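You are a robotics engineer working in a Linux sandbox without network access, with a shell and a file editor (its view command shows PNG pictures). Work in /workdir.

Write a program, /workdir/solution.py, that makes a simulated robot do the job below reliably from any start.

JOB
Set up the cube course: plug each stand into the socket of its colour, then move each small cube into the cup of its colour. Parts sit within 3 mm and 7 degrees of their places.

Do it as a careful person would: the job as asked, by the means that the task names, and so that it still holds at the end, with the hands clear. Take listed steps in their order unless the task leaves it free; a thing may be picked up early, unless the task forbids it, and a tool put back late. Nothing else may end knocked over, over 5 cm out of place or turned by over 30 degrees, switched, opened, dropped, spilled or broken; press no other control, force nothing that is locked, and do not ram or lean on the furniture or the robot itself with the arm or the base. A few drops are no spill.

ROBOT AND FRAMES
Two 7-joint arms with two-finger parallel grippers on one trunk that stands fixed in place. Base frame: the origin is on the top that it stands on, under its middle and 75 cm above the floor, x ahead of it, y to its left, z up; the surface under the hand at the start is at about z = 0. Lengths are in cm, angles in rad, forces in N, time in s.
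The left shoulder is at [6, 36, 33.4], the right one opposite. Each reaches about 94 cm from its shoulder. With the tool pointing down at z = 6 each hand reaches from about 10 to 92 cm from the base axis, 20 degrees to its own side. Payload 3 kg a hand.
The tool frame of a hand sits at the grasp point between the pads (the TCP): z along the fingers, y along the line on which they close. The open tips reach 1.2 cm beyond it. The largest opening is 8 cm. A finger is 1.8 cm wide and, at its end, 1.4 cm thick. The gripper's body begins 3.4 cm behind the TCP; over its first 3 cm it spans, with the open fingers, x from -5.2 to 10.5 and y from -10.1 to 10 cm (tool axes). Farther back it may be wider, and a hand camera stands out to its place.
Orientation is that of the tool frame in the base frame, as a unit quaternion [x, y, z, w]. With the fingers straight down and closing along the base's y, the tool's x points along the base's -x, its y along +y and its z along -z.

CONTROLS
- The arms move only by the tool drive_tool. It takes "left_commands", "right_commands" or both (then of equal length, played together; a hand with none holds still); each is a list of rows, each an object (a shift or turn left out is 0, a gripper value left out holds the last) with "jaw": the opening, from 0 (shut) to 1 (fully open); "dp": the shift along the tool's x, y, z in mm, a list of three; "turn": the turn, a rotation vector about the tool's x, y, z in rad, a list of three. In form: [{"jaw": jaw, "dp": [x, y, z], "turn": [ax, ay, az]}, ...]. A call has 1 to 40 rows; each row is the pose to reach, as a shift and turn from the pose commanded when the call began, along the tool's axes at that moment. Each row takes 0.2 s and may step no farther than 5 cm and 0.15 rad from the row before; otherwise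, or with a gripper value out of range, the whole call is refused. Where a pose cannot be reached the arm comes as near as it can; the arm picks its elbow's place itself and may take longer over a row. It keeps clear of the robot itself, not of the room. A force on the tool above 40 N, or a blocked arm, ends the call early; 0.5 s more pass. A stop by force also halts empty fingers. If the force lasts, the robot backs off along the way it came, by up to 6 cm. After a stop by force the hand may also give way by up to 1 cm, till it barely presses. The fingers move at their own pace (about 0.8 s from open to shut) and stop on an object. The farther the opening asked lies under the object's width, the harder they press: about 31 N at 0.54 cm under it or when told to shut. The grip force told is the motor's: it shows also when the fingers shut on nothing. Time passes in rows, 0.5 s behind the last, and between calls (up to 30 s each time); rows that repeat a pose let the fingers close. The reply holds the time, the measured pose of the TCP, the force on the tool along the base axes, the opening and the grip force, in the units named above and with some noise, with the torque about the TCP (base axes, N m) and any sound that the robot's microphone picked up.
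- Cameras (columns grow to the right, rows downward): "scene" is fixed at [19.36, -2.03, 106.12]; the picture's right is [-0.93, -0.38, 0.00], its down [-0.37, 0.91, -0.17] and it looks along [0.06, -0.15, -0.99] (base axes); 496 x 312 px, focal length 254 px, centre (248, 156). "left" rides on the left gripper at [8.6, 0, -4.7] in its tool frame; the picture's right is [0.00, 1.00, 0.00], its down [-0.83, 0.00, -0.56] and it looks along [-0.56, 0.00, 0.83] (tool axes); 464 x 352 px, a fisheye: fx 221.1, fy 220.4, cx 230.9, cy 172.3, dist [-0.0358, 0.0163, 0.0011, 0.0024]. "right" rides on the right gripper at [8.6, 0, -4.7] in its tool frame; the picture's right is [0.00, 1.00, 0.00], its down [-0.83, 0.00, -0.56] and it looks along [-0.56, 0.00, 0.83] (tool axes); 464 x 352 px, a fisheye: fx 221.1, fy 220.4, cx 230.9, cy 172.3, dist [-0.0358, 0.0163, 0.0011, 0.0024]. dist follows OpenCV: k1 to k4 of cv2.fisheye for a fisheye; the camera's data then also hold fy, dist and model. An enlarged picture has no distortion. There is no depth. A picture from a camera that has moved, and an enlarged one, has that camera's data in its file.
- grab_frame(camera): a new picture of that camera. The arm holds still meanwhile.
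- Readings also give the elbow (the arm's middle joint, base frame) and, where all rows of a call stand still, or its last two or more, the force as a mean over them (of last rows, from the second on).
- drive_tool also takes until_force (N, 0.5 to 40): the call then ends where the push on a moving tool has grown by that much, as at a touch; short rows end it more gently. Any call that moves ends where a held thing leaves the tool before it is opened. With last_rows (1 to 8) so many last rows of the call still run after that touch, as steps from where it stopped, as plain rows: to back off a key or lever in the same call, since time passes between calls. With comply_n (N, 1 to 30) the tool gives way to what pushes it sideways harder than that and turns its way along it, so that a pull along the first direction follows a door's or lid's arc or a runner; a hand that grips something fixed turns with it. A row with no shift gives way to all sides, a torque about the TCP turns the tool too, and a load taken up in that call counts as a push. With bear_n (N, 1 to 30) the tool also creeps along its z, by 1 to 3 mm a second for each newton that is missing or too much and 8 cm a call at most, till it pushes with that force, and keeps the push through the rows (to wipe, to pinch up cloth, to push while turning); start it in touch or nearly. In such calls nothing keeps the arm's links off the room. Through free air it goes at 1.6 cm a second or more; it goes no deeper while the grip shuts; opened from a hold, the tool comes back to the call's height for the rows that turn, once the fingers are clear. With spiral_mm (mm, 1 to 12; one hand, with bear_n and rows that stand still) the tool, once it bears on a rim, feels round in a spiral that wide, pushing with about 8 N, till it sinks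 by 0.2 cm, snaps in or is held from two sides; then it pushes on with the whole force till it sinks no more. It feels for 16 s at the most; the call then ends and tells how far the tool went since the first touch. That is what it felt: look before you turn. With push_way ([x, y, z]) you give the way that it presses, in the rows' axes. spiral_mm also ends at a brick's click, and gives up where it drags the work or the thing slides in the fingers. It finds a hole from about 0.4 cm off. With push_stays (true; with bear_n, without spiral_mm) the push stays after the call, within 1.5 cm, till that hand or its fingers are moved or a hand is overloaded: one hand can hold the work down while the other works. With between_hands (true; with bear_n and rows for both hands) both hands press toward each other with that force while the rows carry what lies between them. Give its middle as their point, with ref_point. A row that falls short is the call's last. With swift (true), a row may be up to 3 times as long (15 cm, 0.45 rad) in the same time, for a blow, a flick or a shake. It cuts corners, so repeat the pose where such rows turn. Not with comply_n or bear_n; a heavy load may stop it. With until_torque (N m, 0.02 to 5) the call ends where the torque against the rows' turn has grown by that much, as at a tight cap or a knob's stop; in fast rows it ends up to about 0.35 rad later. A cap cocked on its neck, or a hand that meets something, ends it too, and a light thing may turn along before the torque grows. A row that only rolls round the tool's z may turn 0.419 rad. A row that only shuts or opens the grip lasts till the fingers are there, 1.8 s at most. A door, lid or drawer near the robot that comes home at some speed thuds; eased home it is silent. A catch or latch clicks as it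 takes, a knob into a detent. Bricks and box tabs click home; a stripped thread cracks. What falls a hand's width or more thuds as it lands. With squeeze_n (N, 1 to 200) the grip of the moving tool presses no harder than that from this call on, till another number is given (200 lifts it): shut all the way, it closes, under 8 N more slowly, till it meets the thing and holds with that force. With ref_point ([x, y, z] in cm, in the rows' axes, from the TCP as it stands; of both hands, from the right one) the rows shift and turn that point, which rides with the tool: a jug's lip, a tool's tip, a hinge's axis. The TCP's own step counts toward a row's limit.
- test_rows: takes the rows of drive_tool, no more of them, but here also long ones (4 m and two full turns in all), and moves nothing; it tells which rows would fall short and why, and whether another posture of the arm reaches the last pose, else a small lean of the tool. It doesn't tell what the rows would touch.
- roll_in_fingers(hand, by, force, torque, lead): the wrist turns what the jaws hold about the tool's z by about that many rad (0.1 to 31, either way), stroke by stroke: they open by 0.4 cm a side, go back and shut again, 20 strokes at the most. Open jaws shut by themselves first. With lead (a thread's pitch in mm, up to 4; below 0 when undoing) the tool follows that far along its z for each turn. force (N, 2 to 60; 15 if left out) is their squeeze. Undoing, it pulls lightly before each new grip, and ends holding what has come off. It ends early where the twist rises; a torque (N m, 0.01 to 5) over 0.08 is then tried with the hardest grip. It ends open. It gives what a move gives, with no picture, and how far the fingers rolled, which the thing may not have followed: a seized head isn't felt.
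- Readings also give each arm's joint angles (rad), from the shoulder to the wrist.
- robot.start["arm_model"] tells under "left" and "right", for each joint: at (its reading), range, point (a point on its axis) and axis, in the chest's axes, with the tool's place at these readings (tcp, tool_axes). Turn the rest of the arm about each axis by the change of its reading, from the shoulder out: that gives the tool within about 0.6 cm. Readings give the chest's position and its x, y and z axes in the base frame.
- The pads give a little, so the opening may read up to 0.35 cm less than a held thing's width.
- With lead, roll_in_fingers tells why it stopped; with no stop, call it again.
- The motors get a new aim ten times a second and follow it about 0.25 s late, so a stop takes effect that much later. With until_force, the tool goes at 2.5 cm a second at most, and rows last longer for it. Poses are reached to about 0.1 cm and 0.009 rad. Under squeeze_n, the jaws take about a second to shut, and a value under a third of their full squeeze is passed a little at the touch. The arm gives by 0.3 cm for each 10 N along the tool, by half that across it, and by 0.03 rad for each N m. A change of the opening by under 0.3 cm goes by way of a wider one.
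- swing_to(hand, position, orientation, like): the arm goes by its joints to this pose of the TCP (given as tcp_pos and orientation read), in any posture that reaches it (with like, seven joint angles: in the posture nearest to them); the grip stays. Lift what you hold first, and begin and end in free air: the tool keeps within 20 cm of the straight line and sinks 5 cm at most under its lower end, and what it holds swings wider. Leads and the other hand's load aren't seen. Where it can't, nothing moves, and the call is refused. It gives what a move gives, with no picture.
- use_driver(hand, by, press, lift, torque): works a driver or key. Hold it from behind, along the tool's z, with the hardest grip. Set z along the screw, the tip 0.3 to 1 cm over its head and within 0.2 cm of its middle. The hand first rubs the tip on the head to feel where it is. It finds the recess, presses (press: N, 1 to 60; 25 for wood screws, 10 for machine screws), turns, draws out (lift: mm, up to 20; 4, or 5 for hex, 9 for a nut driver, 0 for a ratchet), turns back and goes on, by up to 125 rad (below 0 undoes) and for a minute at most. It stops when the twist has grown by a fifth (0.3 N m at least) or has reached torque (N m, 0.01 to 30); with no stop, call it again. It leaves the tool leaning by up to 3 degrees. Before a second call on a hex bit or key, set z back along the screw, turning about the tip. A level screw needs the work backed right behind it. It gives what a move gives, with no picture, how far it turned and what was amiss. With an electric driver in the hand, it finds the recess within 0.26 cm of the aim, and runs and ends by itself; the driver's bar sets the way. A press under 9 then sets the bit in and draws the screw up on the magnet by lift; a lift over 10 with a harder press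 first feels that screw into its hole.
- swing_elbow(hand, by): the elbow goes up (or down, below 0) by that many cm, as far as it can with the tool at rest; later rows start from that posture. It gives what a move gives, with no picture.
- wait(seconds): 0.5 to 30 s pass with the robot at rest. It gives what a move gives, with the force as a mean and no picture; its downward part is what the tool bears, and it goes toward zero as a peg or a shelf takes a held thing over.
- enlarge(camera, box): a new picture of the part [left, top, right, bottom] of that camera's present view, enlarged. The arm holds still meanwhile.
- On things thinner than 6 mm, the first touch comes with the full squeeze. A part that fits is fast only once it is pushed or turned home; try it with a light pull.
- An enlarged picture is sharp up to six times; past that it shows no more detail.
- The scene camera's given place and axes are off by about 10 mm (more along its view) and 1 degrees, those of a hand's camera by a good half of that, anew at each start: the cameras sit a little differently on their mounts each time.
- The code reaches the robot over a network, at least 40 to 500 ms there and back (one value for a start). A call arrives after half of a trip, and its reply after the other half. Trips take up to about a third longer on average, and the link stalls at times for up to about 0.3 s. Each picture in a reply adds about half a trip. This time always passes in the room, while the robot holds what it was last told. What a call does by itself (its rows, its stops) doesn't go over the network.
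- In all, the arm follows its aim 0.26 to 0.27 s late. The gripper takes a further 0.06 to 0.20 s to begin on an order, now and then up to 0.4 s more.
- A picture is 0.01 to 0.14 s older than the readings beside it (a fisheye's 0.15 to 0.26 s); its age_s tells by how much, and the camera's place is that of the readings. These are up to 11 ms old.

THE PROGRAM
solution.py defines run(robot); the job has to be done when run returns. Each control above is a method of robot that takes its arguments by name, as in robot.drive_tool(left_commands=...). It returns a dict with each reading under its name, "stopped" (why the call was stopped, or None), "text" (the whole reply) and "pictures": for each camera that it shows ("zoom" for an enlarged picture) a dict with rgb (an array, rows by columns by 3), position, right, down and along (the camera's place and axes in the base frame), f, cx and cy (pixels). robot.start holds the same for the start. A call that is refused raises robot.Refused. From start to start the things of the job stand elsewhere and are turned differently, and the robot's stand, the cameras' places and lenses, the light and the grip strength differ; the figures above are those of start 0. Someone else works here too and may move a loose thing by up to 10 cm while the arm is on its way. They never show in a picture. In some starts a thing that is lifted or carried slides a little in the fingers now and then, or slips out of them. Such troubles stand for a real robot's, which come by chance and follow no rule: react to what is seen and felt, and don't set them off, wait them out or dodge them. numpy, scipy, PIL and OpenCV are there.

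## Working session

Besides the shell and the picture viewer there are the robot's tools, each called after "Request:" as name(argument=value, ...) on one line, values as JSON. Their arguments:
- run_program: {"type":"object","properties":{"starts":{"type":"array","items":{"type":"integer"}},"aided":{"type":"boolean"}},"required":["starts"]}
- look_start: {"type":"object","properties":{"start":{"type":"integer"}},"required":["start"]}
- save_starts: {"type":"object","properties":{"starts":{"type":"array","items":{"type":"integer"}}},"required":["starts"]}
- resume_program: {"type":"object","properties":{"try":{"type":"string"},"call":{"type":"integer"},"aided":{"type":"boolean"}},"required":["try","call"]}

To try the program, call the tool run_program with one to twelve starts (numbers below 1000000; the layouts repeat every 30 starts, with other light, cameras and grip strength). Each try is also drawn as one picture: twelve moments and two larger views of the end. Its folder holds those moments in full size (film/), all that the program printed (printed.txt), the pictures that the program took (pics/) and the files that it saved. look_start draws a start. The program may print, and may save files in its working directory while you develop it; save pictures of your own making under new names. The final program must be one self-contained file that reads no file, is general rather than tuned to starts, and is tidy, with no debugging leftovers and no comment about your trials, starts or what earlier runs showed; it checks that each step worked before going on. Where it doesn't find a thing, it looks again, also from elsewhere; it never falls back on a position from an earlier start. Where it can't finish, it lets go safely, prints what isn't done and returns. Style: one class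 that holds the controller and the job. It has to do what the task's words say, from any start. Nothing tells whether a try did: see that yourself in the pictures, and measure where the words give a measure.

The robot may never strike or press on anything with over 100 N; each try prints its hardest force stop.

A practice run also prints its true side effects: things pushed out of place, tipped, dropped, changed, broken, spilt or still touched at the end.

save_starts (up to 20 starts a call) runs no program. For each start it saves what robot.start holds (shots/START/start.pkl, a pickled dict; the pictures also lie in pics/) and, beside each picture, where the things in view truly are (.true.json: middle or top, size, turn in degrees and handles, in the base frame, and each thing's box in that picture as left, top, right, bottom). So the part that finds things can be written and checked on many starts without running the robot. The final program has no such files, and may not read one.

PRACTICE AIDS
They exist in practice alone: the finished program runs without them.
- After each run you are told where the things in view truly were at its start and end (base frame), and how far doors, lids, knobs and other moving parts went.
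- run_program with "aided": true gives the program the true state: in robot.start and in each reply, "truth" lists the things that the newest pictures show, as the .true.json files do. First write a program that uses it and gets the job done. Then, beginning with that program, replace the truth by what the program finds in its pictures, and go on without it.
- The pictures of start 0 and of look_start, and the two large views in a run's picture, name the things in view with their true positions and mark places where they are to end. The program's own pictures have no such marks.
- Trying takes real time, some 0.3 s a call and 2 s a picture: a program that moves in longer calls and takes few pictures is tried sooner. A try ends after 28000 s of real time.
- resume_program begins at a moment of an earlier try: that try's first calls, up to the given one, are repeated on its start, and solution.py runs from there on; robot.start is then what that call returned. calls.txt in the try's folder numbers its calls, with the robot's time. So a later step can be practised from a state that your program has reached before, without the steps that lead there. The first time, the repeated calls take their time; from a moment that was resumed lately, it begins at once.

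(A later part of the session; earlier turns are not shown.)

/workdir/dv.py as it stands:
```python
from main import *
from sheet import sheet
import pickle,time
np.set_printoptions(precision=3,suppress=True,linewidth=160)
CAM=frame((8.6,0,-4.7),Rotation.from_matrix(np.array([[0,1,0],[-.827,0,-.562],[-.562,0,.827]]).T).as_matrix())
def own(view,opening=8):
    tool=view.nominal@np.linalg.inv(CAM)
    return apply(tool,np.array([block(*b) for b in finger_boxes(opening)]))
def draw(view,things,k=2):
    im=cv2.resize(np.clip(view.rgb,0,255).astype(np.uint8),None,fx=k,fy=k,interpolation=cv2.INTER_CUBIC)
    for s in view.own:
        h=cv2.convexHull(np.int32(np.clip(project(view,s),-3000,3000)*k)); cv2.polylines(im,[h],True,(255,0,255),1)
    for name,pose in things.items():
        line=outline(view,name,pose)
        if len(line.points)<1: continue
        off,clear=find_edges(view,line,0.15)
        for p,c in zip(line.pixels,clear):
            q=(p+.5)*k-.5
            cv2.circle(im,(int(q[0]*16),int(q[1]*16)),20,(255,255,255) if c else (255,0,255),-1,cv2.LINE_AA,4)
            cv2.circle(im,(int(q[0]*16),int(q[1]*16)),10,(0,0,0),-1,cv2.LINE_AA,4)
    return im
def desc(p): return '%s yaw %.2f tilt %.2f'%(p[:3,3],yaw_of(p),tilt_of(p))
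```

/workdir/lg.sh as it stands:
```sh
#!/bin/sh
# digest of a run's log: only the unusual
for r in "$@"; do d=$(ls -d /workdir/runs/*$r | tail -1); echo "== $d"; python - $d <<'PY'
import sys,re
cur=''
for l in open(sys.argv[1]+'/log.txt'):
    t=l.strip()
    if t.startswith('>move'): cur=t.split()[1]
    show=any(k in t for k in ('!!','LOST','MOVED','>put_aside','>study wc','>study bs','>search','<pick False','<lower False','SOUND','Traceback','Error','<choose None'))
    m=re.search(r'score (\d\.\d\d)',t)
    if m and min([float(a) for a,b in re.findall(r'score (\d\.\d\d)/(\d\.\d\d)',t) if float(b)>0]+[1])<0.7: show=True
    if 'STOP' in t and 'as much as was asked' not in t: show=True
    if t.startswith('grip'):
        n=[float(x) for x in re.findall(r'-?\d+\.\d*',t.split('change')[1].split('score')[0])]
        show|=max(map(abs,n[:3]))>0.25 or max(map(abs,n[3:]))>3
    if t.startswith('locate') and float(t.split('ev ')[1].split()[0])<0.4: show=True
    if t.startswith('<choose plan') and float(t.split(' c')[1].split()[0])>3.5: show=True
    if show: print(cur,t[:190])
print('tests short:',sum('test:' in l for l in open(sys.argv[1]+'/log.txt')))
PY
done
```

```bash
cd /workdir; cp main.py main_v2.py; ./lg.sh 015_start31 015_start36 015_start38 015_start32 015_start43 015_start50 015_start39 015_start48 015_start35 015_start40 | cut -c1-200
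```

```text
== /workdir/runs/015_start31
 locate ys [4, 5, 9, 10] ev 0.38 [ 40.68 -38.45   7.64] y0.2 t0.1 6.8s
bs !! RuntimeError('the blue stand is not between the fingers')
bs !! RuntimeError('the blue stand is not between the fingers')
bs >search bs
bs locate bs [12] ev 0.38 [ 35.81 -13.98   2.75] y-1.7 t78.0 0.5s
bs <choose plan(left c10.1 drop0.00 grip[-0.99  0.    0.44] pick [ 35.15 -13.97   3.59] y-2.6 t28.1 place [ 23.96 -26.55   9.15] y-89.2 t50.0)
ys track gs MOVED [ 40.2  -32.24   6.55] y-87.4 t0.2 moved [-0.37 -0.17  0.01] 1.4 score 0.98/1.00 [0. 0. 0. 0.]
ys #80 drive t141  [ 29.21 -35.33  13.82] y-173.7 t9.7 F [-0.4, 0.2, 0.0] w 0.0 j3 0.23 STOP stopped in row 21 (left hand): the held thing left the tool; the commanded pose is now the
ys !! RuntimeError('the yellow stand is not between the fingers')
ys !! RuntimeError('the yellow stand is not between the fingers')
ys !! RuntimeError('the yellow stand is not between the fingers')
ys >search ys
ys locate ys [18] ev 0.28 [ 38.83 -34.78   3.63] y19.8 t68.9 1.6s
ys >put_aside ys
ys !! RuntimeError('there is no way to take the yellow stand')
ys !! RuntimeError('there is no way to take the yellow stand')
ys >put_aside ys
ys !! RuntimeError('there is no way to take the yellow stand')
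ys !! RuntimeError('there is no way to take the yellow stand')
gs track rs MOVED [ 41.59 -22.44   5.32] y153.2 t0.1 moved [-0.41 -0.2   0.06] 0.9 score 0.96/0.76 [0. 0.]
ys <choose plan(right c10.1 drop0.00 grip[-0.4   0.   -0.22] pick [ 38.39 -34.9    3.67] y17.5 t34.3 place [ 28.68 -35.06   8.01] y-179.2 t35.0)
ys grip [-0.66 -0.03 -0.11] change [-0.24 -0.03  0.18] [ 0.26  0.73 -0.23] score 0.89/0.93 [ 1.75 -1.75] | base [-0.05 -0.07 -0.  ] 0.80 score 0.67/0.65
wc >put_aside wc
wc <choose plan(left c10.2 drop0.80 grip[-2.   -0.    0.35] pick [54.22  6.04  4.51] y-89.3 t0.4 place [ 21.68 -35.15   6.58] y-179.2 t0.0)
wc grip [-0.43  0.03  0.71] change [1.63 0.03 0.26] [  0.23 -31.13   0.12] score 0.58/0.79  | base [-0.05  0.    0.  ] 0.19 score 0.86/0.38
wc !! RuntimeError("the white cube can't be put down as it is held")
wc !! RuntimeError("the white cube can't be put down as it is held")
wc !! RuntimeError("the white cube can't be put down as it is held")
wc !! RuntimeError('the white cube could not be seen in the hand')
wc <choose plan(left c8.7 drop0.80 grip[-2.   -0.    0.35] pick [50.66  7.07  5.11] y-89.8 t0.8 place [ 21.68 -35.15   6.58] y-179.2 t0.0)
wc grip [-0.22  0.06  0.72] change [1.79 0.06 0.34] [  0.23 -33.12   0.26] score 0.61/0.76  | base [-0.03  0.    0.  ] 0.13 score 0.86/0.37
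wc !! RuntimeError("the white cube can't be put down as it is held")
wc !! RuntimeError("the white cube can't be put down as it is held")
wc !! RuntimeError("the white cube can't be put down as it is held")
wc !! RuntimeError('the white cube could not be seen in the hand')
wc track wc  [50.51  5.15  4.97] y90.7 t1.0 moved [-0.08  0.84 -0.44] 1.2 score 0.67/1.00
rc <choose plan(right c8.1 drop0.00 grip[ 0.45  0.   -0.43] pick [ 40.33 -53.64   3.12] y29.1 t29.8 place [ 19.47 -19.8    8.43] y90.8 t30.0)
gc !! Refused('it found no way there; nothing moved')
gc !! Refused('it found no way there; nothing moved')
yc <choose plan(right c6.2 drop0.00 grip[ 0.97  0.   -0.26] pick [ 48.38 -56.82   3.72] y12.5 t19.8 place [ 29.3  -35.05  10.86] y0.8 t20.0)
wc >put_aside wc
wc grip [-0.11 -0.01 -0.44] change [-0.05 -0.01  0.16] [ 0.26 -0.21  0.08] score 1.00/0.80  | base [ 0.22 -0.17 -0.  ] 0.06 score 0.57/0.23
wc >put_aside wc
wc >put_aside wc
wc grip [ 0.03 -0.01 -0.16] change [-0.01 -0.01  0.38] [ 0.04 -0.06 -0.28] score 0.98/0.79  | base [ 0.25 -0.17 -0.01] 0.02 score 0.58/0.25
wc >put_aside wc
wc grip [ 0.02 -0.01 -0.59] change [-0.03 -0.01  0.02] [-0.1  -0.21 -0.23] score 1.00/0.92  | base [ 0.39 -0.16 -0.01] 0.73 score 0.67/0.39
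wc >put_aside wc
wc grip [-0.07 -0.02 -0.51] change [-0.06 -0.02  0.06] [-0.03 -0.13  0.15] score 1.00/0.83  | base [ 0.23 -0.18 -0.  ] 0.01 score 0.56/0.23
wc >put_aside wc
tests short: 1
== /workdir/runs/015_start36
rs <choose plan(left c7.3 drop0.00 grip[-0.96 -0.    0.09] pick [ 33.4  -13.77   3.23] y179.7 t33.1 place [ 20.47 -14.93   5.63] y-179.9 t30.0)
wc >put_aside wc
wc <choose plan(left c8.0 drop0.80 grip[-1.35 -0.    0.35] pick [ 49.21 -20.65   4.3 ] y-89.6 t0.4 place [ 20.98 -30.13   6.58] y-179.9 t0.0)
wc grip [-1.46  0.05  0.44] change [-0.    0.05 -0.  ] [-0.11 -0.83  0.35] score 0.65/0.73  | base [-0.06  0.02  0.  ] 0.24 score 0.87/0.43
rc <choose plan(right c5.2 drop0.00 grip[ 0.31  0.   -0.5 ] pick [ 45.53 -50.74   3.28] y-10.4 t19.4 place [ 19.6  -14.81   8.46] y90.1 t20.0)
yc <choose plan(right c4.4 drop0.00 grip[ 0.31  0.   -0.5 ] pick [ 50.54 -43.03   3.37] y62.1 t19.8 place [ 28.55 -30.11  10.86] y0.1 t20.0)
tests short: 1
== /workdir/runs/015_start38
 locate bc [4, 5, 9, 10] ev 0.33 [33.94 -2.63  4.34] y8.8 t0.7 0.8s
wc <choose plan(left c6.6 drop0.80 grip[-1.35 -0.    0.35] pick [ 52.79 -17.04   4.29] y-132.7 t0.1 place [ 21.04 -30.16   6.6 ] y-179.6 t0.0)
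wc grip [-1.32  0.06  0.28] change [ 0.    0.06 -0.03] [-0.14  0.79  0.32] score 0.63/0.74  | base [-0.1  -0.01 -0.  ] 0.46 score 0.79/0.35
wc <lower False
wc grip [-1.32  0.06  0.29] change [0.01 0.   0.01] [-0.06 -0.56 -0.04] score 0.64/0.72  | base [-0.08  0.01 -0.  ] 0.48 score 0.86/0.35
wc <lower False
wc grip [-1.27  0.06  0.3 ] change [0.05 0.   0.  ] [-0.09 -1.32 -0.02] score 0.65/0.73  | base [-0.13  0.   -0.  ] 0.51 score 0.90/0.35
rc <choose plan(right c5.2 drop0.00 grip[ 0.31  0.   -0.5 ] pick [ 51.23 -44.     3.2 ] y26.1 t20.1 place [ 19.57 -14.85   8.47] y90.4 t20.0)
gc track rc LOST [ 19.47 -14.73   9.05] y90.4 t0.0 moved [-0.1   0.24  0.  ] 0.0 score 0.02/0.51
gc track bc LOST [33.9  -2.71  4.34] y7.1 t0.7 moved [-0.04 -0.08 -0.  ] 1.7 score 0.26/0.76
gc locate rc [36] ev 0.00 None 0.1s
gc locate bc [36] ev 0.00 None 0.2s
gc >search rc
gc locate rc [36, 37] ev 0.00 None 0.2s
gc locate bc [36, 37] ev 0.00 None 0.8s
gc locate rc [36, 37, 38] ev 0.00 None 0.1s
gc locate bc [36, 37, 38] ev 0.00 None 0.7s
gc locate rc [36, 37, 38, 39] ev 0.00 None 0.5s
gc locate bc [36, 37, 38, 39] ev 0.02 [33.84 -2.71  4.39] y6.6 t0.7 1.6s
gc locate rc [37, 38, 39, 40] ev 0.00 None 0.1s
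gc locate bc [37, 38, 39, 40] ev 0.32 [33.82 -2.75  4.45] y7.8 t0.6 0.9s
gc locate rc [38, 39, 40, 41] ev 0.00 None 0.2s
gc locate rc [39, 40, 41, 42] ev 0.00 None 0.4s
gc track yc LOST [ 43.83 -36.34   3.95] y7.5 t0.1 moved [0.03 0.02 0.  ] 0.7 score 0.27/1.00
gc locate rc [40, 41, 42, 43] ev 0.00 None 0.2s
gc locate yc [43] ev 0.00 None 0.2s
gc locate rc [41, 42, 43, 44] ev 0.00 None 0.1s
gc locate yc [43, 44] ev 0.00 None 0.2s
gc locate rc [42, 43, 44, 45] ev 0.00 None 0.1s
gc locate yc [43, 44, 45] ev 0.00 None 0.5s
gc locate rc [43, 44, 45, 46] ev 0.03 [ 20.67 -15.35   9.07] y86.2 t0.1 0.2s
gc locate yc [43, 44, 45, 46] ev 0.07 [ 43.56 -36.37   3.99] y7.1 t0.3 1.1s
gc locate rc [44, 45, 46, 47] ev 0.00 None 0.1s
gc locate yc [44, 45, 46, 47] ev 0.07 [ 43.55 -36.38   3.83] y6.1 t0.3 0.8s
gc locate rc [45, 46, 47, 48] ev 0.00 None 0.1s
gc locate yc [45, 46, 47, 48] ev 0.38 [ 43.6  -36.34   4.08] y6.1 t0.2 0.5s
gc locate rc [46, 47, 48, 49] ev 0.28 [ 19.64 -15.02   8.94] y90.5 t0.1 0.3s
tests short: 1
== /workdir/runs/015_start32
rs <choose plan(left c6.8 drop0.00 grip[0.99 0.   0.26] pick [45.06 -6.09  3.32] y-114.0 t20.0 place [ 23.64 -14.9    5.58] y-179.9 t40.0)
wc >put_aside wc
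wc grip [ 0.06 -0.26 -0.53] change [ 0.02 -0.26  0.03] [ 0.2  -0.43 -0.06] score 0.94/0.88  | base [0. 0. 0.] 0.00 score 0.00/0.00
wc track gc MOVED [52.81 -9.08  3.51] y72.8 t0.2 moved [-0.61 -0.2   0.01] 0.8 score 0.91/0.53
rc grip [ 0.26 -0.27 -0.63] change [ 0.11 -0.27 -0.09] [ 0.17  0.   -0.02] score 0.80/0.77  | base [ 0.37 -0.12  0.  ] 0.26 score 0.87/0.56
rc <pick False
yc <choose plan(right c3.6 drop0.00 grip[ 0.16  0.   -0.54] pick [ 51.54 -49.25   3.14] y41.8 t10.2 place [ 33.45 -30.09  10.85] y0.1 t10.0)
yc grip [ 0.13 -0.27 -0.65] change [ 0.09 -0.27 -0.09] [0.1  0.16 0.31] score 0.96/0.76  | base [-0.07 -0.25 -0.  ] 0.19 score 0.97/0.59
tests short: 0
== /workdir/runs/015_start43
 !! RuntimeError('the hand fell short of its aim')
 !! RuntimeError('the hand fell short of its aim')
rs <choose plan(left c7.4 drop0.00 grip[ 0.49  0.   -0.14] pick [41.16 -2.33  2.72] y-86.5 t15.2 place [19.76 -9.92  5.55] y0.3 t45.0)
ys <lower False
wc >put_aside wc
wc <choose plan(left c4.3 drop0.00 grip[-0.69 -0.    0.47] pick [53.55 -4.02  4.25] y-89.2 t9.6 place [ 19.6  -24.36   5.75] y-89.7 t10.0)
wc grip [-0.7   0.    0.63] change [ 0.05  0.   -0.03] [ 0.13  0.   -0.42] score 0.61/0.77  | base [-0.08  0.01 -0.  ] 0.20 score 0.82/0.32
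wc <lower False
wc grip [-0.7   0.01  0.64] change [-0.    0.01  0.01] [ 0.04 -0.32 -0.21] score 0.55/0.77  | base [-0.1  -0.03 -0.  ] 0.29 score 0.87/0.36
wc <lower False
wc grip [-0.73  0.01  0.65] change [-0.03  0.    0.02] [ 0.    0.62 -0.16] score 0.57/0.78  | base [-0.05 -0.06 -0.  ] 0.26 score 0.87/0.36
bc grip [ 0.    0.01 -0.53] change [-0.    0.01  0.04] [-0.08 -1.09 -0.07] score 0.94/0.77  | base [-0.08  0.05 -0.  ] 0.25 score 0.61/0.85
tests short: 1
== /workdir/runs/015_start50
rs <choose plan(left c7.5 drop0.00 grip[-0.96  0.    0.09] pick [47.48 -4.48  3.36] y2.8 t32.2 place [20.4  -9.92  5.65] y-179.6 t30.0)
rs !! RuntimeError("the red stand can't be put down as it is held")
rs !! RuntimeError("the red stand can't be put down as it is held")
rs !! RuntimeError("the red stand can't be put down as it is held")
rs grip [-0.91  0.04 -0.04] change [ 0.03  0.04 -0.13] [-0.02 -0.79  0.  ] score 0.93/1.00 [ 1.32 -1.32] | base [ 0.14 -0.12  0.  ] 0.32 score 0.45/0.30
yc <choose plan(left c4.1 drop0.00 grip[-0.85  0.   -0.41] pick [ 42.01 -37.7    3.38] y-72.7 t9.9 place [ 28.41 -24.31  10.89] y-89.6 t10.0)
tests short: 1
== /workdir/runs/015_start39
 locate bc [4, 5, 9, 10] ev 0.39 [25.71 14.87  4.43] y82.4 t0.1 0.3s
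wc >put_aside wc
wc <choose plan(left c8.0 drop0.80 grip[-1.35 -0.    0.35] pick [ 50.56 -15.88   4.29] y-89.5 t0.5 place [ 20.99 -30.12   6.57] y-179.6 t0.0)
wc grip [-1.12  0.03  0.36] change [ 0.25  0.03 -0.13] [ 0.25 -3.25 -0.48] score 0.63/0.72  | base [-0.08  0.03 -0.  ] 0.25 score 0.85/0.37
yc <choose plan(right c4.4 drop0.00 grip[ 0.31  0.   -0.5 ] pick [ 46.28 -50.37   3.2 ] y39.2 t20.2 place [ 28.56 -30.07  10.85] y0.4 t20.0)
bc !! RuntimeError('the fingers met something beside the blue cube')
bc !! RuntimeError('the fingers met something beside the blue cube')
tests short: 2
== /workdir/runs/015_start48
wc >put_aside wc
wc grip [-0.09  0.06  0.06] change [-0.    0.06  0.54] [ 0.05 -0.21  0.01] score 0.84/0.80  | base [0. 0. 0.] 0.00 score 0.00/0.00
wc <choose plan(left c8.0 drop0.80 grip[-1.35 -0.    0.35] pick [ 52.83 -16.69   4.36] y-89.9 t0.2 place [ 20.99 -30.1    6.57] y-179.7 t0.0)
wc grip [-1.18  0.06  0.47] change [ 0.18  0.06 -0.05] [ 0.46 -0.39 -1.17] score 0.54/0.72  | base [-0.03 -0.   -0.  ] 0.28 score 0.80/0.36
wc <lower False
wc grip [-1.16  0.06  0.45] change [ 0.02  0.   -0.01] [ 0.07  0.27 -0.08] score 0.63/0.72  | base [-0.06  0.01  0.  ] 0.30 score 0.82/0.38
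rc <choose plan(right c5.2 drop0.00 grip[ 0.31  0.   -0.5 ] pick [ 40.73 -43.89   3.26] y22.2 t19.9 place [ 19.56 -14.79   8.45] y90.3 t20.0)
yc <choose plan(right c4.4 drop0.00 grip[ 0.31  0.   -0.5 ] pick [ 45.88 -54.84   3.3 ] y-4.1 t19.9 place [ 28.56 -30.06  10.85] y0.3 t20.0)
tests short: 1
== /workdir/runs/015_start35
gs grip [-0.03  0.04  0.17] change [-0.01  0.04  0.49] [ 0.23 -0.41 -0.09] score 0.97/0.79 [ 0.26  0.17  0.11 -0.54] | base [ 0.04  0.01 -0.  ] 0.21 score 0.92/0.53
tests short: 0
== /workdir/runs/015_start40
ys <lower False
ys <lower False
ys <lower False
rc grip [ 0.15 -0.29 -0.41] change [ 0.02 -0.29 -0.08] [ 0.26  0.79 -0.11] score 0.89/0.73  | base [ 0.38 -0.1  -0.  ] 0.25 score 0.91/0.56
rc <pick False
gc grip [-0.01 -0.29 -0.65] change [ 0.02 -0.29 -0.07] [ 0.19 -0.39 -0.67] score 0.81/0.74  | base [ 0.33 -0.18 -0.01] 0.11 score 0.79/0.71
gc track bs MOVED [ 29.46 -22.59   9.59] y0.4 t0.0 moved [ 0.49 -0.09 -0.03] 0.2 score 0.89/0.66
bs >study bs
bs <pick False
gc track gc  [ 33.92 -14.33  10.48] y92.0 t1.9 moved [0.18 0.78 0.42] 3.0 score 0.63/0.76
gc <pick False
yc <choose plan(right c3.6 drop0.00 grip[ 0.16  0.   -0.54] pick [ 50.97 -50.51   3.27] y4.7 t10.5 place [ 33.46 -30.08  10.87] y0.2 t10.0)
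yc grip [ 0.14 -0.3  -0.66] change [ 0.02 -0.3  -0.08] [0.26 1.02 0.08] score 0.96/0.73  | base [-0.11 -0.27 -0.  ] 0.07 score 0.94/0.62
tests short: 0
```

View /workdir/runs/015_start31/film.png

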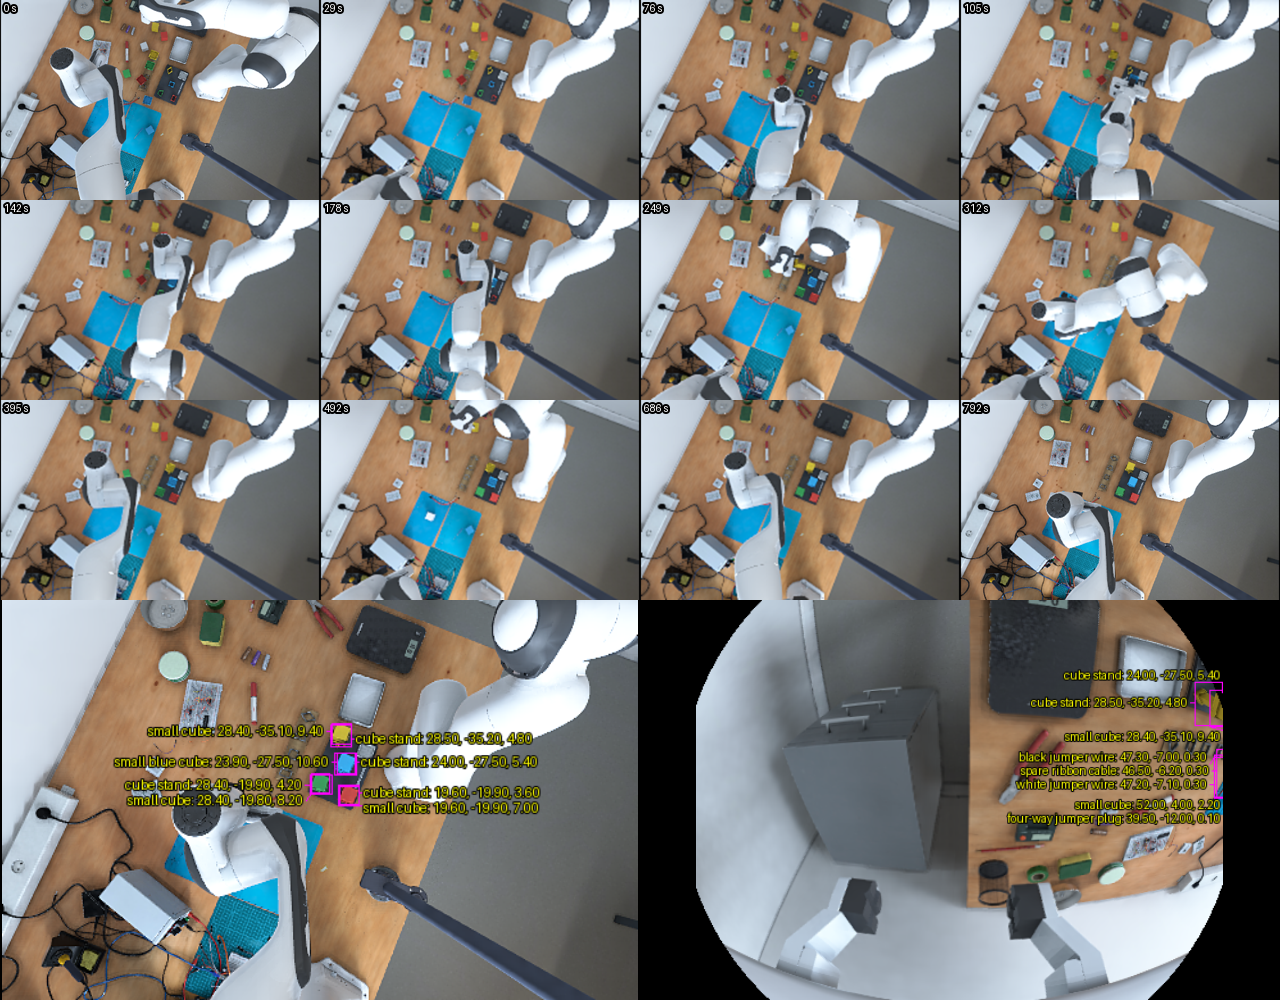

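```bash
cd /workdir && grep -n "" runs/015_start31/log.txt | sed -n 28,135p | cut -c1-210
```

```text
28: #35 LOOK view9 f255
29: #37 drive t59  [28.4   1.48 28.58] y-41.0 t10.0 F [-0.5, -0.6, 0.7] w 7.99 j3 0.17  
30: #38 LOOK view10 f256
31: locate bs [4, 5, 9, 10] ev 0.80 [ 33.28 -12.39   8.6 ] y7.3 t0.4 0.8s
32: locate ys [4, 5, 9, 10] ev 0.38 [ 40.68 -38.45   7.64] y0.2 t0.1 6.8s
33: locate gs [4, 5, 9, 10] ev 1.06 [ 40.57 -32.07   6.54] y-88.8 t0.3 3.5s
34: locate rs [4, 5, 9, 10] ev 0.71 [ 42.   -22.24   5.26] y154.0 t0.1 1.2s
35: locate wc [4, 5, 9, 10] ev 1.01 [ 49.01 -42.67   3.87] y45.0 t0.3 2.4s
36: locate rc [4, 5, 9, 10] ev 0.75 [ 40.18 -53.73   3.72] y29.1 t0.3 0.6s
37: locate gc [4, 5, 9, 10] ev 1.50 [ 52.33 -22.79   3.87] y39.5 t0.1 1.0s
38: locate yc [4, 5, 9, 10] ev 0.50 [ 47.58 -56.99   4.29] y12.5 t0.2 0.8s
39: locate bc [4, 5, 9, 10] ev 0.68 [25.14  2.86  4.04] y55.8 t0.3 0.4s
40:>move bs
41: >choose <generator object cheapest at 
42: <choose plan(left c0.3 drop0.00 grip[ 0.    0.   -0.35] pick [ 33.29 -12.39   8.25] y-82.7 t0.4 place [ 23.98 -27.52   9.28] y-179.2 t0.0)
43: >pick plan(left c0.3 drop0.00 grip[ 0.    0.   -0.35] pick [ 33.29 -12.39   8.25] y-82.7 t0.4 place [ 23.98 -27.52   9.28] y-179.2 t0.0)
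44:  #40 drive t72  [ 33.24 -12.51  14.26] y-82.8 t0.3 F [-0.8, -0.1, 0.3] w 5.98 j3 0.23  
45:  #41 LOOK view11 f331
46:  track bs  [ 33.08 -12.26   8.44] y7.7 t0.3 moved [-0.2   0.13 -0.16] 0.6 score 0.97/1.00 
47:  #42 drive t74  [ 33.09 -12.27  11.09] y-82.1 t0.3 F [0.6, -0.5, -0.4] w 5.98 j3 0.22  
48:  #43 drive t76 {'until_force': 5} [ 33.04 -12.26   8.1 ] y-82.1 t0.4 F [-0.1, -0.1, 0.4] w 5.98 j3 0.21  
49:  #44 drive t77  [ 33.05 -12.25   8.09] y-82.6 t0.4 F [0.0, 0.1, 0.3] w 0.01 j3 0.21  
50:  >forget bs
51:  !! RuntimeError('the blue stand is not between the fingers')
52: !! RuntimeError('the blue stand is not between the fingers')
53:>recover
54: #45 drive t79  [ 33.05 -12.25   8.08] y-82.6 t0.4 F [1.2, -0.3, -0.5] w 6.06 j3 0.21  
55: #46 drive t80  [ 33.06 -12.3   14.98] y-82.6 t0.4 F [-0.6, -0.4, 0.1] w 6.06 j3 0.26  
56:>search bs
57: #48 drive t83  [ 33.16 -11.76  22.76] y-105.7 t10.0 F [-0.2, 0.4, 0.4] w 8.01 j3 0.30  
58: #49 LOOK view12 f256
59: locate bs [12] ev 0.38 [ 35.81 -13.98   2.75] y-1.7 t78.0 0.5s
60:>move bs
61: >choose <generator object cheapest at 
62: <choose plan(left c10.1 drop0.00 grip[-0.99  0.    0.44] pick [ 35.15 -13.97   3.59] y-2.6 t28.1 place [ 23.96 -26.55   9.15] y-89.2 t50.0)
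63: >pick plan(left c10.1 drop0.00 grip[-0.99  0.    0.44] pick [ 35.15 -13.97   3.59] y-2.6 t28.1 place [ 23.96 -26.55   9.15] y-89.2 t50.0)
64:  #51 drive t91  [ 35.05 -13.89   9.58] y-2.5 t28.2 F [0.4, -0.6, -0.8] w 6.01 j3 0.13  
65:  #52 LOOK view13 f313
66:  track bs  [ 35.78 -14.02   2.73] y-2.5 t78.7 moved [-0.03 -0.04 -0.02] 0.9 score 0.93/1.00 
67:  #53 drive t93  [ 35.13 -13.92   6.65] y-3.3 t28.5 F [0.0, 0.9, 0.1] w 6.01 j3 0.14  
68:  #54 drive t95 {'until_force': 5} [ 35.11 -14.08   3.57] y-3.3 t28.9 F [0.7, 0.5, 1.1] w 6.01 j3 0.14  
69:  #55 drive t96  [ 35.11 -14.09   3.57] y-3.3 t28.8 F [0.6, 0.0, 0.6] w 4.73 j3 0.14  
70:  #56 drive t98  [ 35.16 -14.06   9.48] y-3.3 t28.8 F [0.6, -0.2, 0.1] w 4.73 j3 0.14  
71: >place [4] cp
72:  >hover_over [4]
73:   #58 drive t105  [ 24.02 -26.6   15.18] y-88.9 t49.8 F [-0.7, -0.1, 0.3] w 4.73 j3 -0.08  
74:  <hover_over plan(left c6.1 drop0.00 grip[-0.99  0.    0.42] pick - place [ 23.96 -26.56   9.14] y-89.2 t49.9)
75:  #59 LOOK view14 f108
76:  grip [-1.   -0.03  0.55] change [-0.01 -0.03  0.13] [0.07 0.17 0.61] score 0.97/0.88  | base [-0.14 -0.01  0.  ] 0.28 score 0.82/0.72
77:  >lower [ 23.84 -26.46   9.22] y-88.9 t50.1 1.40 0.00
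78:   #60 drive t107  [ 23.84 -26.41  12.34] y-88.9 t50.0 F [0.0, 0.6, -0.5] w 4.73 j3 0.17  
79:   #61 drive t109 {'until_force': 5} [ 23.84 -26.53  11.09] y-88.9 t50.0 F [0.3, -0.6, -0.8] w 4.73 j3 0.26  
80:   #62 drive t110 {'until_force': 6} [ 23.79 -26.43  11.09] y-88.9 t50.0 F [-0.7, 1.1, -0.3] w 4.73 j3 0.26  
81:   #63 drive t111 {'until_force': 6} [ 23.87 -26.53  11.03] y-88.9 t50.0 F [0.2, 0.2, -0.8] w 4.73 j3 0.30  
82:   #64 drive t112 {'until_force': 6} [ 23.81 -26.44  11.07] y-88.9 t50.4 F [-0.1, 0.6, -0.5] w 4.73 j3 0.29  
83:   #65 drive t114 {'until_force': 8} [ 23.91 -26.54   9.18] y-88.7 t50.3 F [0.6, 0.4, 0.8] w 4.72 j3 0.43 STOP stopped in row 2 (left hand): the force on the tool changed by as much as was asked; the c 
84:  <lower True
85:  >release [ 23.83 -27.52   9.63] y-89.5 t0.0
86:   #66 drive t115  [ 23.91 -26.54   9.17] y-88.7 t50.3 F [-0.9, 0.0, -1.2] w 6.04 j3 0.43  
87:   #67 drive t117  [ 23.94 -26.55  15.13] y-88.7 t50.2 F [0.0, 0.9, 0.2] w 6.04 j3 0.50  
88:   #68 LOOK view15 f189
89:>move ys
90: >study ys
91:  #70 drive t123  [ 32.99 -35.33  16.12] y-22.5 t28.8 F [0.2, 0.3, -0.1] w 7.99 j3 -0.71  
92:  #71 LOOK view16 f445
93:  track ys  [ 40.52 -38.59   7.81] y92.2 t0.4 moved [-0.15 -0.15  0.17] 92.0 score 0.96/1.00 [ 1.29 -1.29]
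94: >choose <generator object cheapest at 
95: <choose plan(left c2.3 drop0.00 grip[-0.12 -0.   -0.34] pick [ 40.52 -38.53   7.45] y-87.8 t10.2 place [ 28.54 -35.06   8.07] y-179.2 t10.0)
96: >pick plan(left c2.3 drop0.00 grip[-0.12 -0.   -0.34] pick [ 40.52 -38.53   7.45] y-87.8 t10.2 place [ 28.54 -35.06   8.07] y-179.2 t10.0)
97:  #73 drive t128  [ 40.55 -38.56  13.5 ] y-87.6 t10.4 F [0.9, -0.7, 0.4] w 6.01 j3 -0.09  
98:  #74 LOOK view17 f283
99:  track gs MOVED [ 40.2  -32.24   6.55] y-87.4 t0.2 moved [-0.37 -0.17  0.01] 1.4 score 0.98/1.00 [0. 0. 0. 0.]
100:  track ys  [ 40.5  -38.65   7.74] y92.7 t0.8 moved [-0.02 -0.05 -0.07] 0.6 score 0.96/1.00 [ 0.4 -0.4]
101:  #75 drive t131  [ 40.47 -38.59  10.45] y-87.6 t9.8 F [0.9, -0.2, -0.1] w 6.01 j3 -0.09  
102:  #76 drive t133 {'until_force': 5} [ 40.57 -38.53   7.34] y-87.3 t9.9 F [0.9, -0.1, 1.4] w 6.01 j3 -0.09  
103:  #77 drive t135  [ 40.57 -38.53   7.35] y-87.3 t10.0 F [0.3, 0.1, 0.9] w 4.72 j3 -0.09  
104:  #78 drive t136  [ 40.57 -38.56  13.46] y-87.3 t9.9 F [-0.2, 0.1, -0.4] w 4.72 j3 -0.08  
105: >place [2] cp
106:  >hover_over [2]
107:   #80 drive t141  [ 29.21 -35.33  13.82] y-173.7 t9.7 F [-0.4, 0.2, 0.0] w 0.0 j3 0.23 STOP stopped in row 21 (left hand): the held thing left the tool; the commanded pose is now the 
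108:   >forget ys
109:   !! RuntimeError('the yellow stand is not between the fingers')
110:  !! RuntimeError('the yellow stand is not between the fingers')
111: !! RuntimeError('the yellow stand is not between the fingers')
112:>recover
113: #81 drive t143  [ 29.18 -35.33  13.8 ] y-173.8 t9.7 F [-0.3, 1.4, 0.7] w 5.95 j3 0.23  
114: #82 drive t144  [ 29.17 -35.31  15.07] y-173.7 t9.7 F [0.6, -0.6, -0.6] w 5.95 j3 0.23  
115:>search ys
116: #84 drive t148  [ 29.41 -34.87  22.77] y-117.2 t9.7 F [0.0, 0.3, 0.3] w 7.97 j3 -0.04  
117: #85 LOOK view18 f256
118: locate ys [18] ev 0.28 [ 38.83 -34.78   3.63] y19.8 t68.9 1.6s
119:>move ys
120: >choose <generator object cheapest at 
121: >put_aside ys
122:  >resting_places ys
123:   #87 drive t154  [48.07 -9.93 28.62] y-94.1 t10.3 F [0.4, -0.1, 0.0] w 7.97 j3 -0.21  
124:   #88 LOOK view19 f257
125:  <resting_places [32]
126:  >choose <generator object cheapest at 
127:  !! RuntimeError('there is no way to take the yellow stand')
128: !! RuntimeError('there is no way to take the yellow stand')
129:>recover
130: #89 drive t158  [48.07 -9.94 28.61] y-94.1 t10.4 F [0.4, -0.5, 0.1] w 7.97 j3 -0.21  
131: #90 drive t159  [48.05 -9.91 29.59] y-94.1 t10.4 F [0.6, 0.5, -0.1] w 7.97 j3 -0.20  
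132:>move ys
133: >choose <generator object cheapest at 
134: >put_aside ys
135:  >resting_places ys
```

```bash
cd /workdir && grep -n "" runs/015_start31/log.txt | awk '/>move wc/{f=1} f' | sed -n 1,135p | cut -c1-210; cat vv.py
```

```text
246:>move wc
247: >choose <generator object cheapest at 
248: >put_aside wc
249:  >resting_places wc
250:   #162 drive t281  [ 47.5  -14.04  28.61] y74.8 t10.0 F [-0.3, 0.4, -0.1] w 8.0 j3 -0.68  
251:   #163 LOOK view32 f246
252:  <resting_places [16]
253:  >choose <generator object cheapest at 
254:  <choose plan(right c0.0 drop0.00 grip[-0.    0.   -0.55] pick [ 49.01 -42.66   3.32] y45.0 t0.3 place [54.25  4.    3.44] y90.8 t0.0)
255:  >pick plan(right c0.0 drop0.00 grip[-0.    0.   -0.55] pick [ 49.01 -42.66   3.32] y45.0 t0.3 place [54.25  4.    3.44] y90.8 t0.0)
256:   #165 drive t288  [ 48.84 -42.59   9.27] y45.0 t0.5 F [-0.3, 0.1, 0.5] w 5.28 j3 -0.82  
257:   #166 LOOK view33 f262
258:   track wc  [ 48.92 -42.71   3.95] y44.4 t0.7 moved [-0.08 -0.04  0.07] 0.9 score 0.90/1.00 
259:   #167 drive t290  [ 48.9  -42.69   6.42] y44.0 t0.2 F [0.8, 0.0, 0.8] w 5.28 j3 -0.67  
260:   #168 drive t292 {'until_force': 5} [ 48.92 -42.73   3.42] y44.6 t0.1 F [0.3, -0.1, 0.1] w 5.28 j3 -0.54  
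261:   #169 drive t294  [ 48.91 -42.72   3.42] y44.6 t0.1 F [0.3, 1.2, -1.4] w 3.98 j3 -0.54  
262:   #170 drive t296  [ 48.87 -42.78   9.46] y44.6 t0.1 F [-0.8, -0.6, -0.7] w 3.98 j3 -0.83  
263:  >place [16]
264:   >hover_over [16]
265:    #172 drive t301  [54.29  4.01  9.32] y90.6 t0.2 F [-0.1, -0.7, 0.2] w 3.98 j3 -0.42  
266:   <hover_over plan(right c0.0 drop0.00 grip[-0.02  0.   -0.53] pick - place [54.25  3.98  3.46] y90.8 t0.0)
267:   #173 LOOK view34 f142
268:   grip [ 0.01 -0.02 -0.54] change [ 0.03 -0.02 -0.01] [ 0.03 -0.07  0.2 ] score 0.81/0.83  | base [0. 0. 0.] 0.00 score 0.00/0.00
269:   >lower [54.23  4.01  3.45] y91.0 t0.0 0.00 0.00
270:    #174 drive t303  [54.25  4.01  5.1 ] y91.1 t0.1 F [-0.3, -0.2, 0.0] w 3.98 j3 -0.39  
271:    #175 drive t304 {'until_force': 5} [54.16  4.02  3.89] y91.1 t0.1 F [0.1, 0.1, -0.3] w 3.98 j3 -0.38  
272:    #176 drive t306 {'until_force': 6} [54.28  4.07  3.86] y91.0 t0.3 F [0.2, 0.3, -0.2] w 3.98 j3 -0.38  
273:    #177 drive t307 {'until_force': 6} [54.22  3.94  3.96] y91.0 t0.2 F [-1.1, 0.4, 0.4] w 3.98 j3 -0.38  
274:    #178 drive t308 {'until_force': 6} [54.18  4.04  3.95] y91.0 t0.2 F [0.6, 0.6, -0.1] w 3.98 j3 -0.38  
275:    #179 drive t309 {'until_force': 3} [54.27  4.04  3.58] y91.0 t0.3 F [0.4, -2.0, 1.5] w 3.98 j3 -0.38 STOP stopped in row 1 (right hand): the force on the tool changed by as much as was asked; the  
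276:   >release [54.25  4.    3.99] y90.8 t0.0
277:    #180 drive t310  [54.26  4.04  3.57] y91.0 t0.3 F [0.2, -0.1, 0.5] w 5.27 j3 -0.38  
278:    #181 drive t312  [54.22  4.05  9.64] y91.0 t0.3 F [1.1, 0.3, 0.2] w 5.27 j3 -0.42  
279:    #182 LOOK view35 f269
280:    track wc  [54.24  4.04  4.14] y90.7 t0.4 moved [-0.01  0.04  0.13] 0.4 score 0.93/1.00 
281:>move wc
282: >choose <generator object cheapest at 
283:  #183 drive t321  [54.28  4.08 23.91] y91.0 t0.3 F [0.1, -0.1, -0.4] w 5.27 j3 -0.52  
284:  #184 swing t324  [ 34.12 -83.46  36.66] y-1.1 t4.6 F [-0.3, 0.1, -0.6] w 5.27 j3 -1.34  
285:  #185 swing t327  [41.62 -4.52 31.43] y-77.3 t5.5 F [0.5, -1.5, -0.3] w 6.0 j3 0.02  
286: <choose plan(left c10.2 drop0.80 grip[-2.   -0.    0.35] pick [54.22  6.04  4.51] y-89.3 t0.4 place [ 21.68 -35.15   6.58] y-179.2 t0.0)
287: >pick plan(left c10.2 drop0.80 grip[-2.   -0.    0.35] pick [54.22  6.04  4.51] y-89.3 t0.4 place [ 21.68 -35.15   6.58] y-179.2 t0.0)
288:  #187 drive t331  [54.18  6.05 10.54] y-89.4 t0.6 F [-1.7, -0.7, 0.2] w 5.29 j3 -0.09  
289:  #188 LOOK view36 f321
290:  track wc  [54.26  4.06  4.21] y91.9 t0.2 moved [0.02 0.02 0.06] 1.3 score 1.00/1.00 
291:  #189 drive t333  [54.2   6.02  7.51] y-88.1 t0.3 F [-0.4, -0.1, 0.2] w 5.29 j3 -0.07  
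292:  #190 drive t335 {'until_force': 5} [54.22  6.12  4.65] y-88.1 t0.2 F [-0.2, -0.2, 0.5] w 5.29 j3 -0.07  
293:  #191 drive t336  [54.22  6.12  4.66] y-88.1 t0.2 F [-0.3, -0.2, -0.2] w 3.94 j3 -0.07  
294:  #192 drive t338  [54.19  6.17 10.64] y-88.1 t0.1 F [0.2, 0.7, -0.2] w 3.94 j3 -0.08  
295: >place [4] cp
296:  >hover_over [4]
297:   #194 drive t346  [ 21.74 -35.18  12.63] y-179.4 t0.3 F [0.1, 0.1, 0.8] w 3.94 j3 0.79  
298:  <hover_over plan(left c3.5 drop0.80 grip[-2.06 -0.    0.45] pick - place [ 21.74 -35.15   6.68] y-179.2 t0.2)
299:  #195 LOOK view37 f196
300:  grip [-0.43  0.03  0.71] change [1.63 0.03 0.26] [  0.23 -31.13   0.12] score 0.58/0.79  | base [-0.05  0.    0.  ] 0.19 score 0.86/0.38
301:  >hover_over [4]
302:   !! RuntimeError("the white cube can't be put down as it is held")
303:  !! RuntimeError("the white cube can't be put down as it is held")
304: !! RuntimeError("the white cube can't be put down as it is held")
305:>recover
306: >resting_places wc
307:  #197 drive t353  [48.08 -9.81 28.66] y-93.7 t10.0 F [1.2, -0.6, 0.7] w 3.94 j3 0.67  
308:  #198 LOOK view38 f257
309: <resting_places [16]
310: >place [16]
311:  >hover_over [16]
312:   #200 drive t357  [50.77  4.35 10.88] y-89.0 t31.3 F [-0.1, 0.5, -0.4] w 3.94 j3 0.45  
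313:  <hover_over plan(left c3.0 drop0.00 grip[-0.43  0.03  0.71] pick - place [50.71  4.24  4.82] y-89.1 t31.3)
314:  #201 LOOK view39 f218
315:  !! RuntimeError('the white cube could not be seen in the hand')
316: #202 drive t361 {'until_force': 3} [50.67  4.24  6.12] y-89.0 t31.3 F [-1.1, 0.2, 1.1] w 3.94 j3 0.42 STOP stopped in row 3 (left hand): the force on the tool changed by as much as was asked; the c 
317: >release [50.71  4.25  5.29] y90.9 t0.0
318:  #203 drive t362  [50.68  4.24  6.12] y-89.0 t31.3 F [0.1, 0.8, 0.4] w 5.33 j3 0.42  
319:  #204 drive t363  [50.74  4.26 12.14] y-89.0 t31.3 F [0.7, -0.2, 0.2] w 5.33 j3 0.45  
320:  #205 LOOK view40 f318
321:  track wc  [50.67  5.07  4.73] y90.2 t0.8 moved [-0.04  0.82 -0.58] 1.0 score 0.79/1.00 
322:>move wc
323: >choose <generator object cheapest at 
324: <choose plan(left c8.7 drop0.80 grip[-2.   -0.    0.35] pick [50.66  7.07  5.11] y-89.8 t0.8 place [ 21.68 -35.15   6.58] y-179.2 t0.0)
325: >pick plan(left c8.7 drop0.80 grip[-2.   -0.    0.35] pick [50.66  7.07  5.11] y-89.8 t0.8 place [ 21.68 -35.15   6.58] y-179.2 t0.0)
326:  #207 drive t373  [50.56  7.1  11.1 ] y-89.8 t0.9 F [-0.4, -0.3, -0.3] w 5.33 j3 0.58  
327:  #208 LOOK view41 f319
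328:  track wc  [50.64  5.09  4.26] y91.0 t0.4 moved [-0.03  0.01 -0.47] 0.9 score 0.99/1.00 
329:  #209 drive t375  [50.66  7.06  7.6 ] y-89.2 t0.3 F [-1.0, 0.0, 0.4] w 5.33 j3 0.52  
330:  #210 drive t377 {'until_force': 5} [50.63  7.08  4.65] y-88.7 t0.3 F [0.3, -0.2, 0.2] w 5.33 j3 0.46  
331:  #211 drive t379  [50.63  7.09  4.63] y-88.9 t0.3 F [0.1, -0.8, 1.0] w 3.91 j3 0.46  
332:  #212 drive t380  [50.67  7.14 10.65] y-88.7 t0.3 F [-0.1, 0.1, 0.1] w 3.91 j3 0.57  
333: >place [4] cp
334:  >hover_over [4]
335:   #214 drive t388  [ 21.5  -35.11  12.59] y-179.2 t0.4 F [0.4, 0.8, -0.5] w 3.91 j3 0.83  
336:  <hover_over plan(left c3.5 drop0.80 grip[-2.   -0.    0.38] pick - place [ 21.68 -35.15   6.6 ] y-179.2 t0.2)
337:  #215 LOOK view42 f195
338:  grip [-0.22  0.06  0.72] change [1.79 0.06 0.34] [  0.23 -33.12   0.26] score 0.61/0.76  | base [-0.03  0.    0.  ] 0.13 score 0.86/0.37
339:  >hover_over [4]
340:   !! RuntimeError("the white cube can't be put down as it is held")
341:  !! RuntimeError("the white cube can't be put down as it is held")
342: !! RuntimeError("the white cube can't be put down as it is held")
343:>recover
344: >resting_places wc
345:  #217 drive t395  [ 48.24 -10.07  28.63] y-94.3 t10.2 F [-0.3, -0.2, -0.3] w 3.91 j3 0.68  
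346:  #218 LOOK view43 f256
347: <resting_places [16]
348: >place [16]
349:  >hover_over [16]
350:   #220 drive t399  [50.5   4.1  10.63] y-88.6 t32.8 F [0.5, -0.2, -0.2] w 3.91 j3 0.49  
351:  <hover_over plan(left c3.3 drop0.00 grip[-0.22  0.06  0.72] pick - place [50.69  4.04  4.71] y-89.0 t32.9)
352:  #221 LOOK view44 f218
353:  !! RuntimeError('the white cube could not be seen in the hand')
354: #222 drive t403 {'until_force': 3} [50.53  4.1   6.12] y-88.7 t32.7 F [-0.1, -1.2, 1.7] w 3.91 j3 0.45 STOP stopped in row 3 (left hand): the force on the tool changed by as much as was asked; the c 
355: >release [50.59  4.31  5.39] y91.0 t0.2
356:  #223 drive t404  [50.53  4.1   6.11] y-88.6 t32.7 F [-0.2, 0.5, 0.0] w 5.34 j3 0.45  
357:  #224 drive t406  [50.56  4.08 12.15] y-88.6 t32.7 F [-0.1, 0.5, 0.2] w 5.34 j3 0.49  
358:  #225 LOOK view45 f315
359:  track wc  [50.51  5.15  4.97] y90.7 t1.0 moved [-0.08  0.84 -0.44] 1.2 score 0.67/1.00 
360:>move rc
361: >choose <generator object cheapest at 
362:  #226 drive t409  [50.58  4.06 24.01] y-88.8 t32.9 F [-0.1, -0.6, 0.5] w 5.34 j3 0.54  
363:  #227 swing t411  [44.68 28.17 37.75] y-39.8 t0.5 F [0.7, -0.7, -0.8] w 5.34 j3 0.01  
364:  #228 swing t415  [ 49.6  -40.38  31.18] y34.1 t0.4 F [-0.1, 1.0, 0.6] w 5.27 j3 -0.01  
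365: <choose plan(right c8.1 drop0.00 grip[ 0.45  0.   -0.43] pick [ 40.33 -53.64   3.12] y29.1 t29.8 place [ 19.47 -19.8    8.43] y90.8 t30.0)
366: >pick plan(right c8.1 drop0.00 grip[ 0.45  0.   -0.43] pick [ 40.33 -53.64   3.12] y29.1 t29.8 place [ 19.47 -19.8    8.43] y90.8 t30.0)
367:  #230 drive t419  [ 40.35 -53.74   9.09] y29.6 t29.7 F [0.1, 0.7, 0.4] w 5.27 j3 -0.10  
368:  #231 LOOK view46 f263
369:  track rc  [ 40.23 -53.89   3.77] y28.4 t0.5 moved [ 0.05 -0.16  0.05] 1.0 score 0.99/1.00 
370:  #232 drive t421  [ 40.3  -53.77   6.14] y28.4 t30.4 F [0.2, 0.2, -1.2] w 5.27 j3 -0.11  
371:  #233 drive t423 {'until_force': 5} [ 40.41 -53.87   3.23] y28.5 t29.8 F [0.4, 0.0, -0.2] w 5.27 j3 -0.12  
372:  #234 drive t425  [ 40.41 -53.86   3.24] y28.5 t29.8 F [-0.4, -0.3, 0.4] w 3.97 j3 -0.12  
373:  #235 drive t426  [ 40.41 -53.79   9.2 ] y28.5 t29.8 F [-0.2, -0.2, -0.4] w 3.97 j3 -0.10  
374: >place [4] rs
375:  >hover_over [4]
376:   #237 drive t433  [ 19.65 -19.74  14.37] y90.3 t29.8 F [-0.5, -0.7, -1.0] w 3.97 j3 0.52  
377:  <hover_over plan(right c3.8 drop0.00 grip[ 0.41  0.   -0.37] pick - place [ 19.47 -19.8    8.5 ] y90.8 t29.8)
378:  #238 LOOK view47 f203
379:  grip [ 0.44 -0.02 -0.45] change [ 0.03 -0.02 -0.08] [-0.05  0.66  0.53] score 0.99/0.71  | base [0.13 0.06 0.  ] 0.17 score 0.83/0.49
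380:  >lower [ 19.58 -19.75   8.43] y91.1 t29.1 1.00 0.00
from dv import *
import sys,glob
def load(run):
    return pickle.load(open(glob.glob(f'/workdir/runs/*{run}')[-1]+'/views.pkl','rb'))
def mk(d,which='after'):
    pic={**d['pic'],'rgb':cv2.imdecode(d['pic']['rgb'],1)}
    v=make_view(pic,d['nominal'],np.linalg.inv(d['nominal'])@d['pose']); v.own=d['own']; v.things=dict(d[which]); return v
if __name__=='__main__':
    V=load(sys.argv[1]); ims=[]
    for a in sys.argv[2:]:
        i,*c=a.split(':'); v=mk(V[int(i)]); im=draw(v,v.things); cv2.putText(im,i,(5,40),0,1.4,(255,0,255),3); ims.append(im)
        for k in c: ims.append(np.dstack([np.uint8(255*v.maps[...,[x[0] for x in COLOURS].index(k)])]*3))
    n=len(ims); sheet(ims,'v/s.png',min(n,3) if n!=4 else 2,640 if n<=6 else 500)
```

```bash
cd /workdir && OMP_NUM_THREADS=1 python vv.py 015_start31 37:w 39:w 42:w
```

```text
(no output)
```

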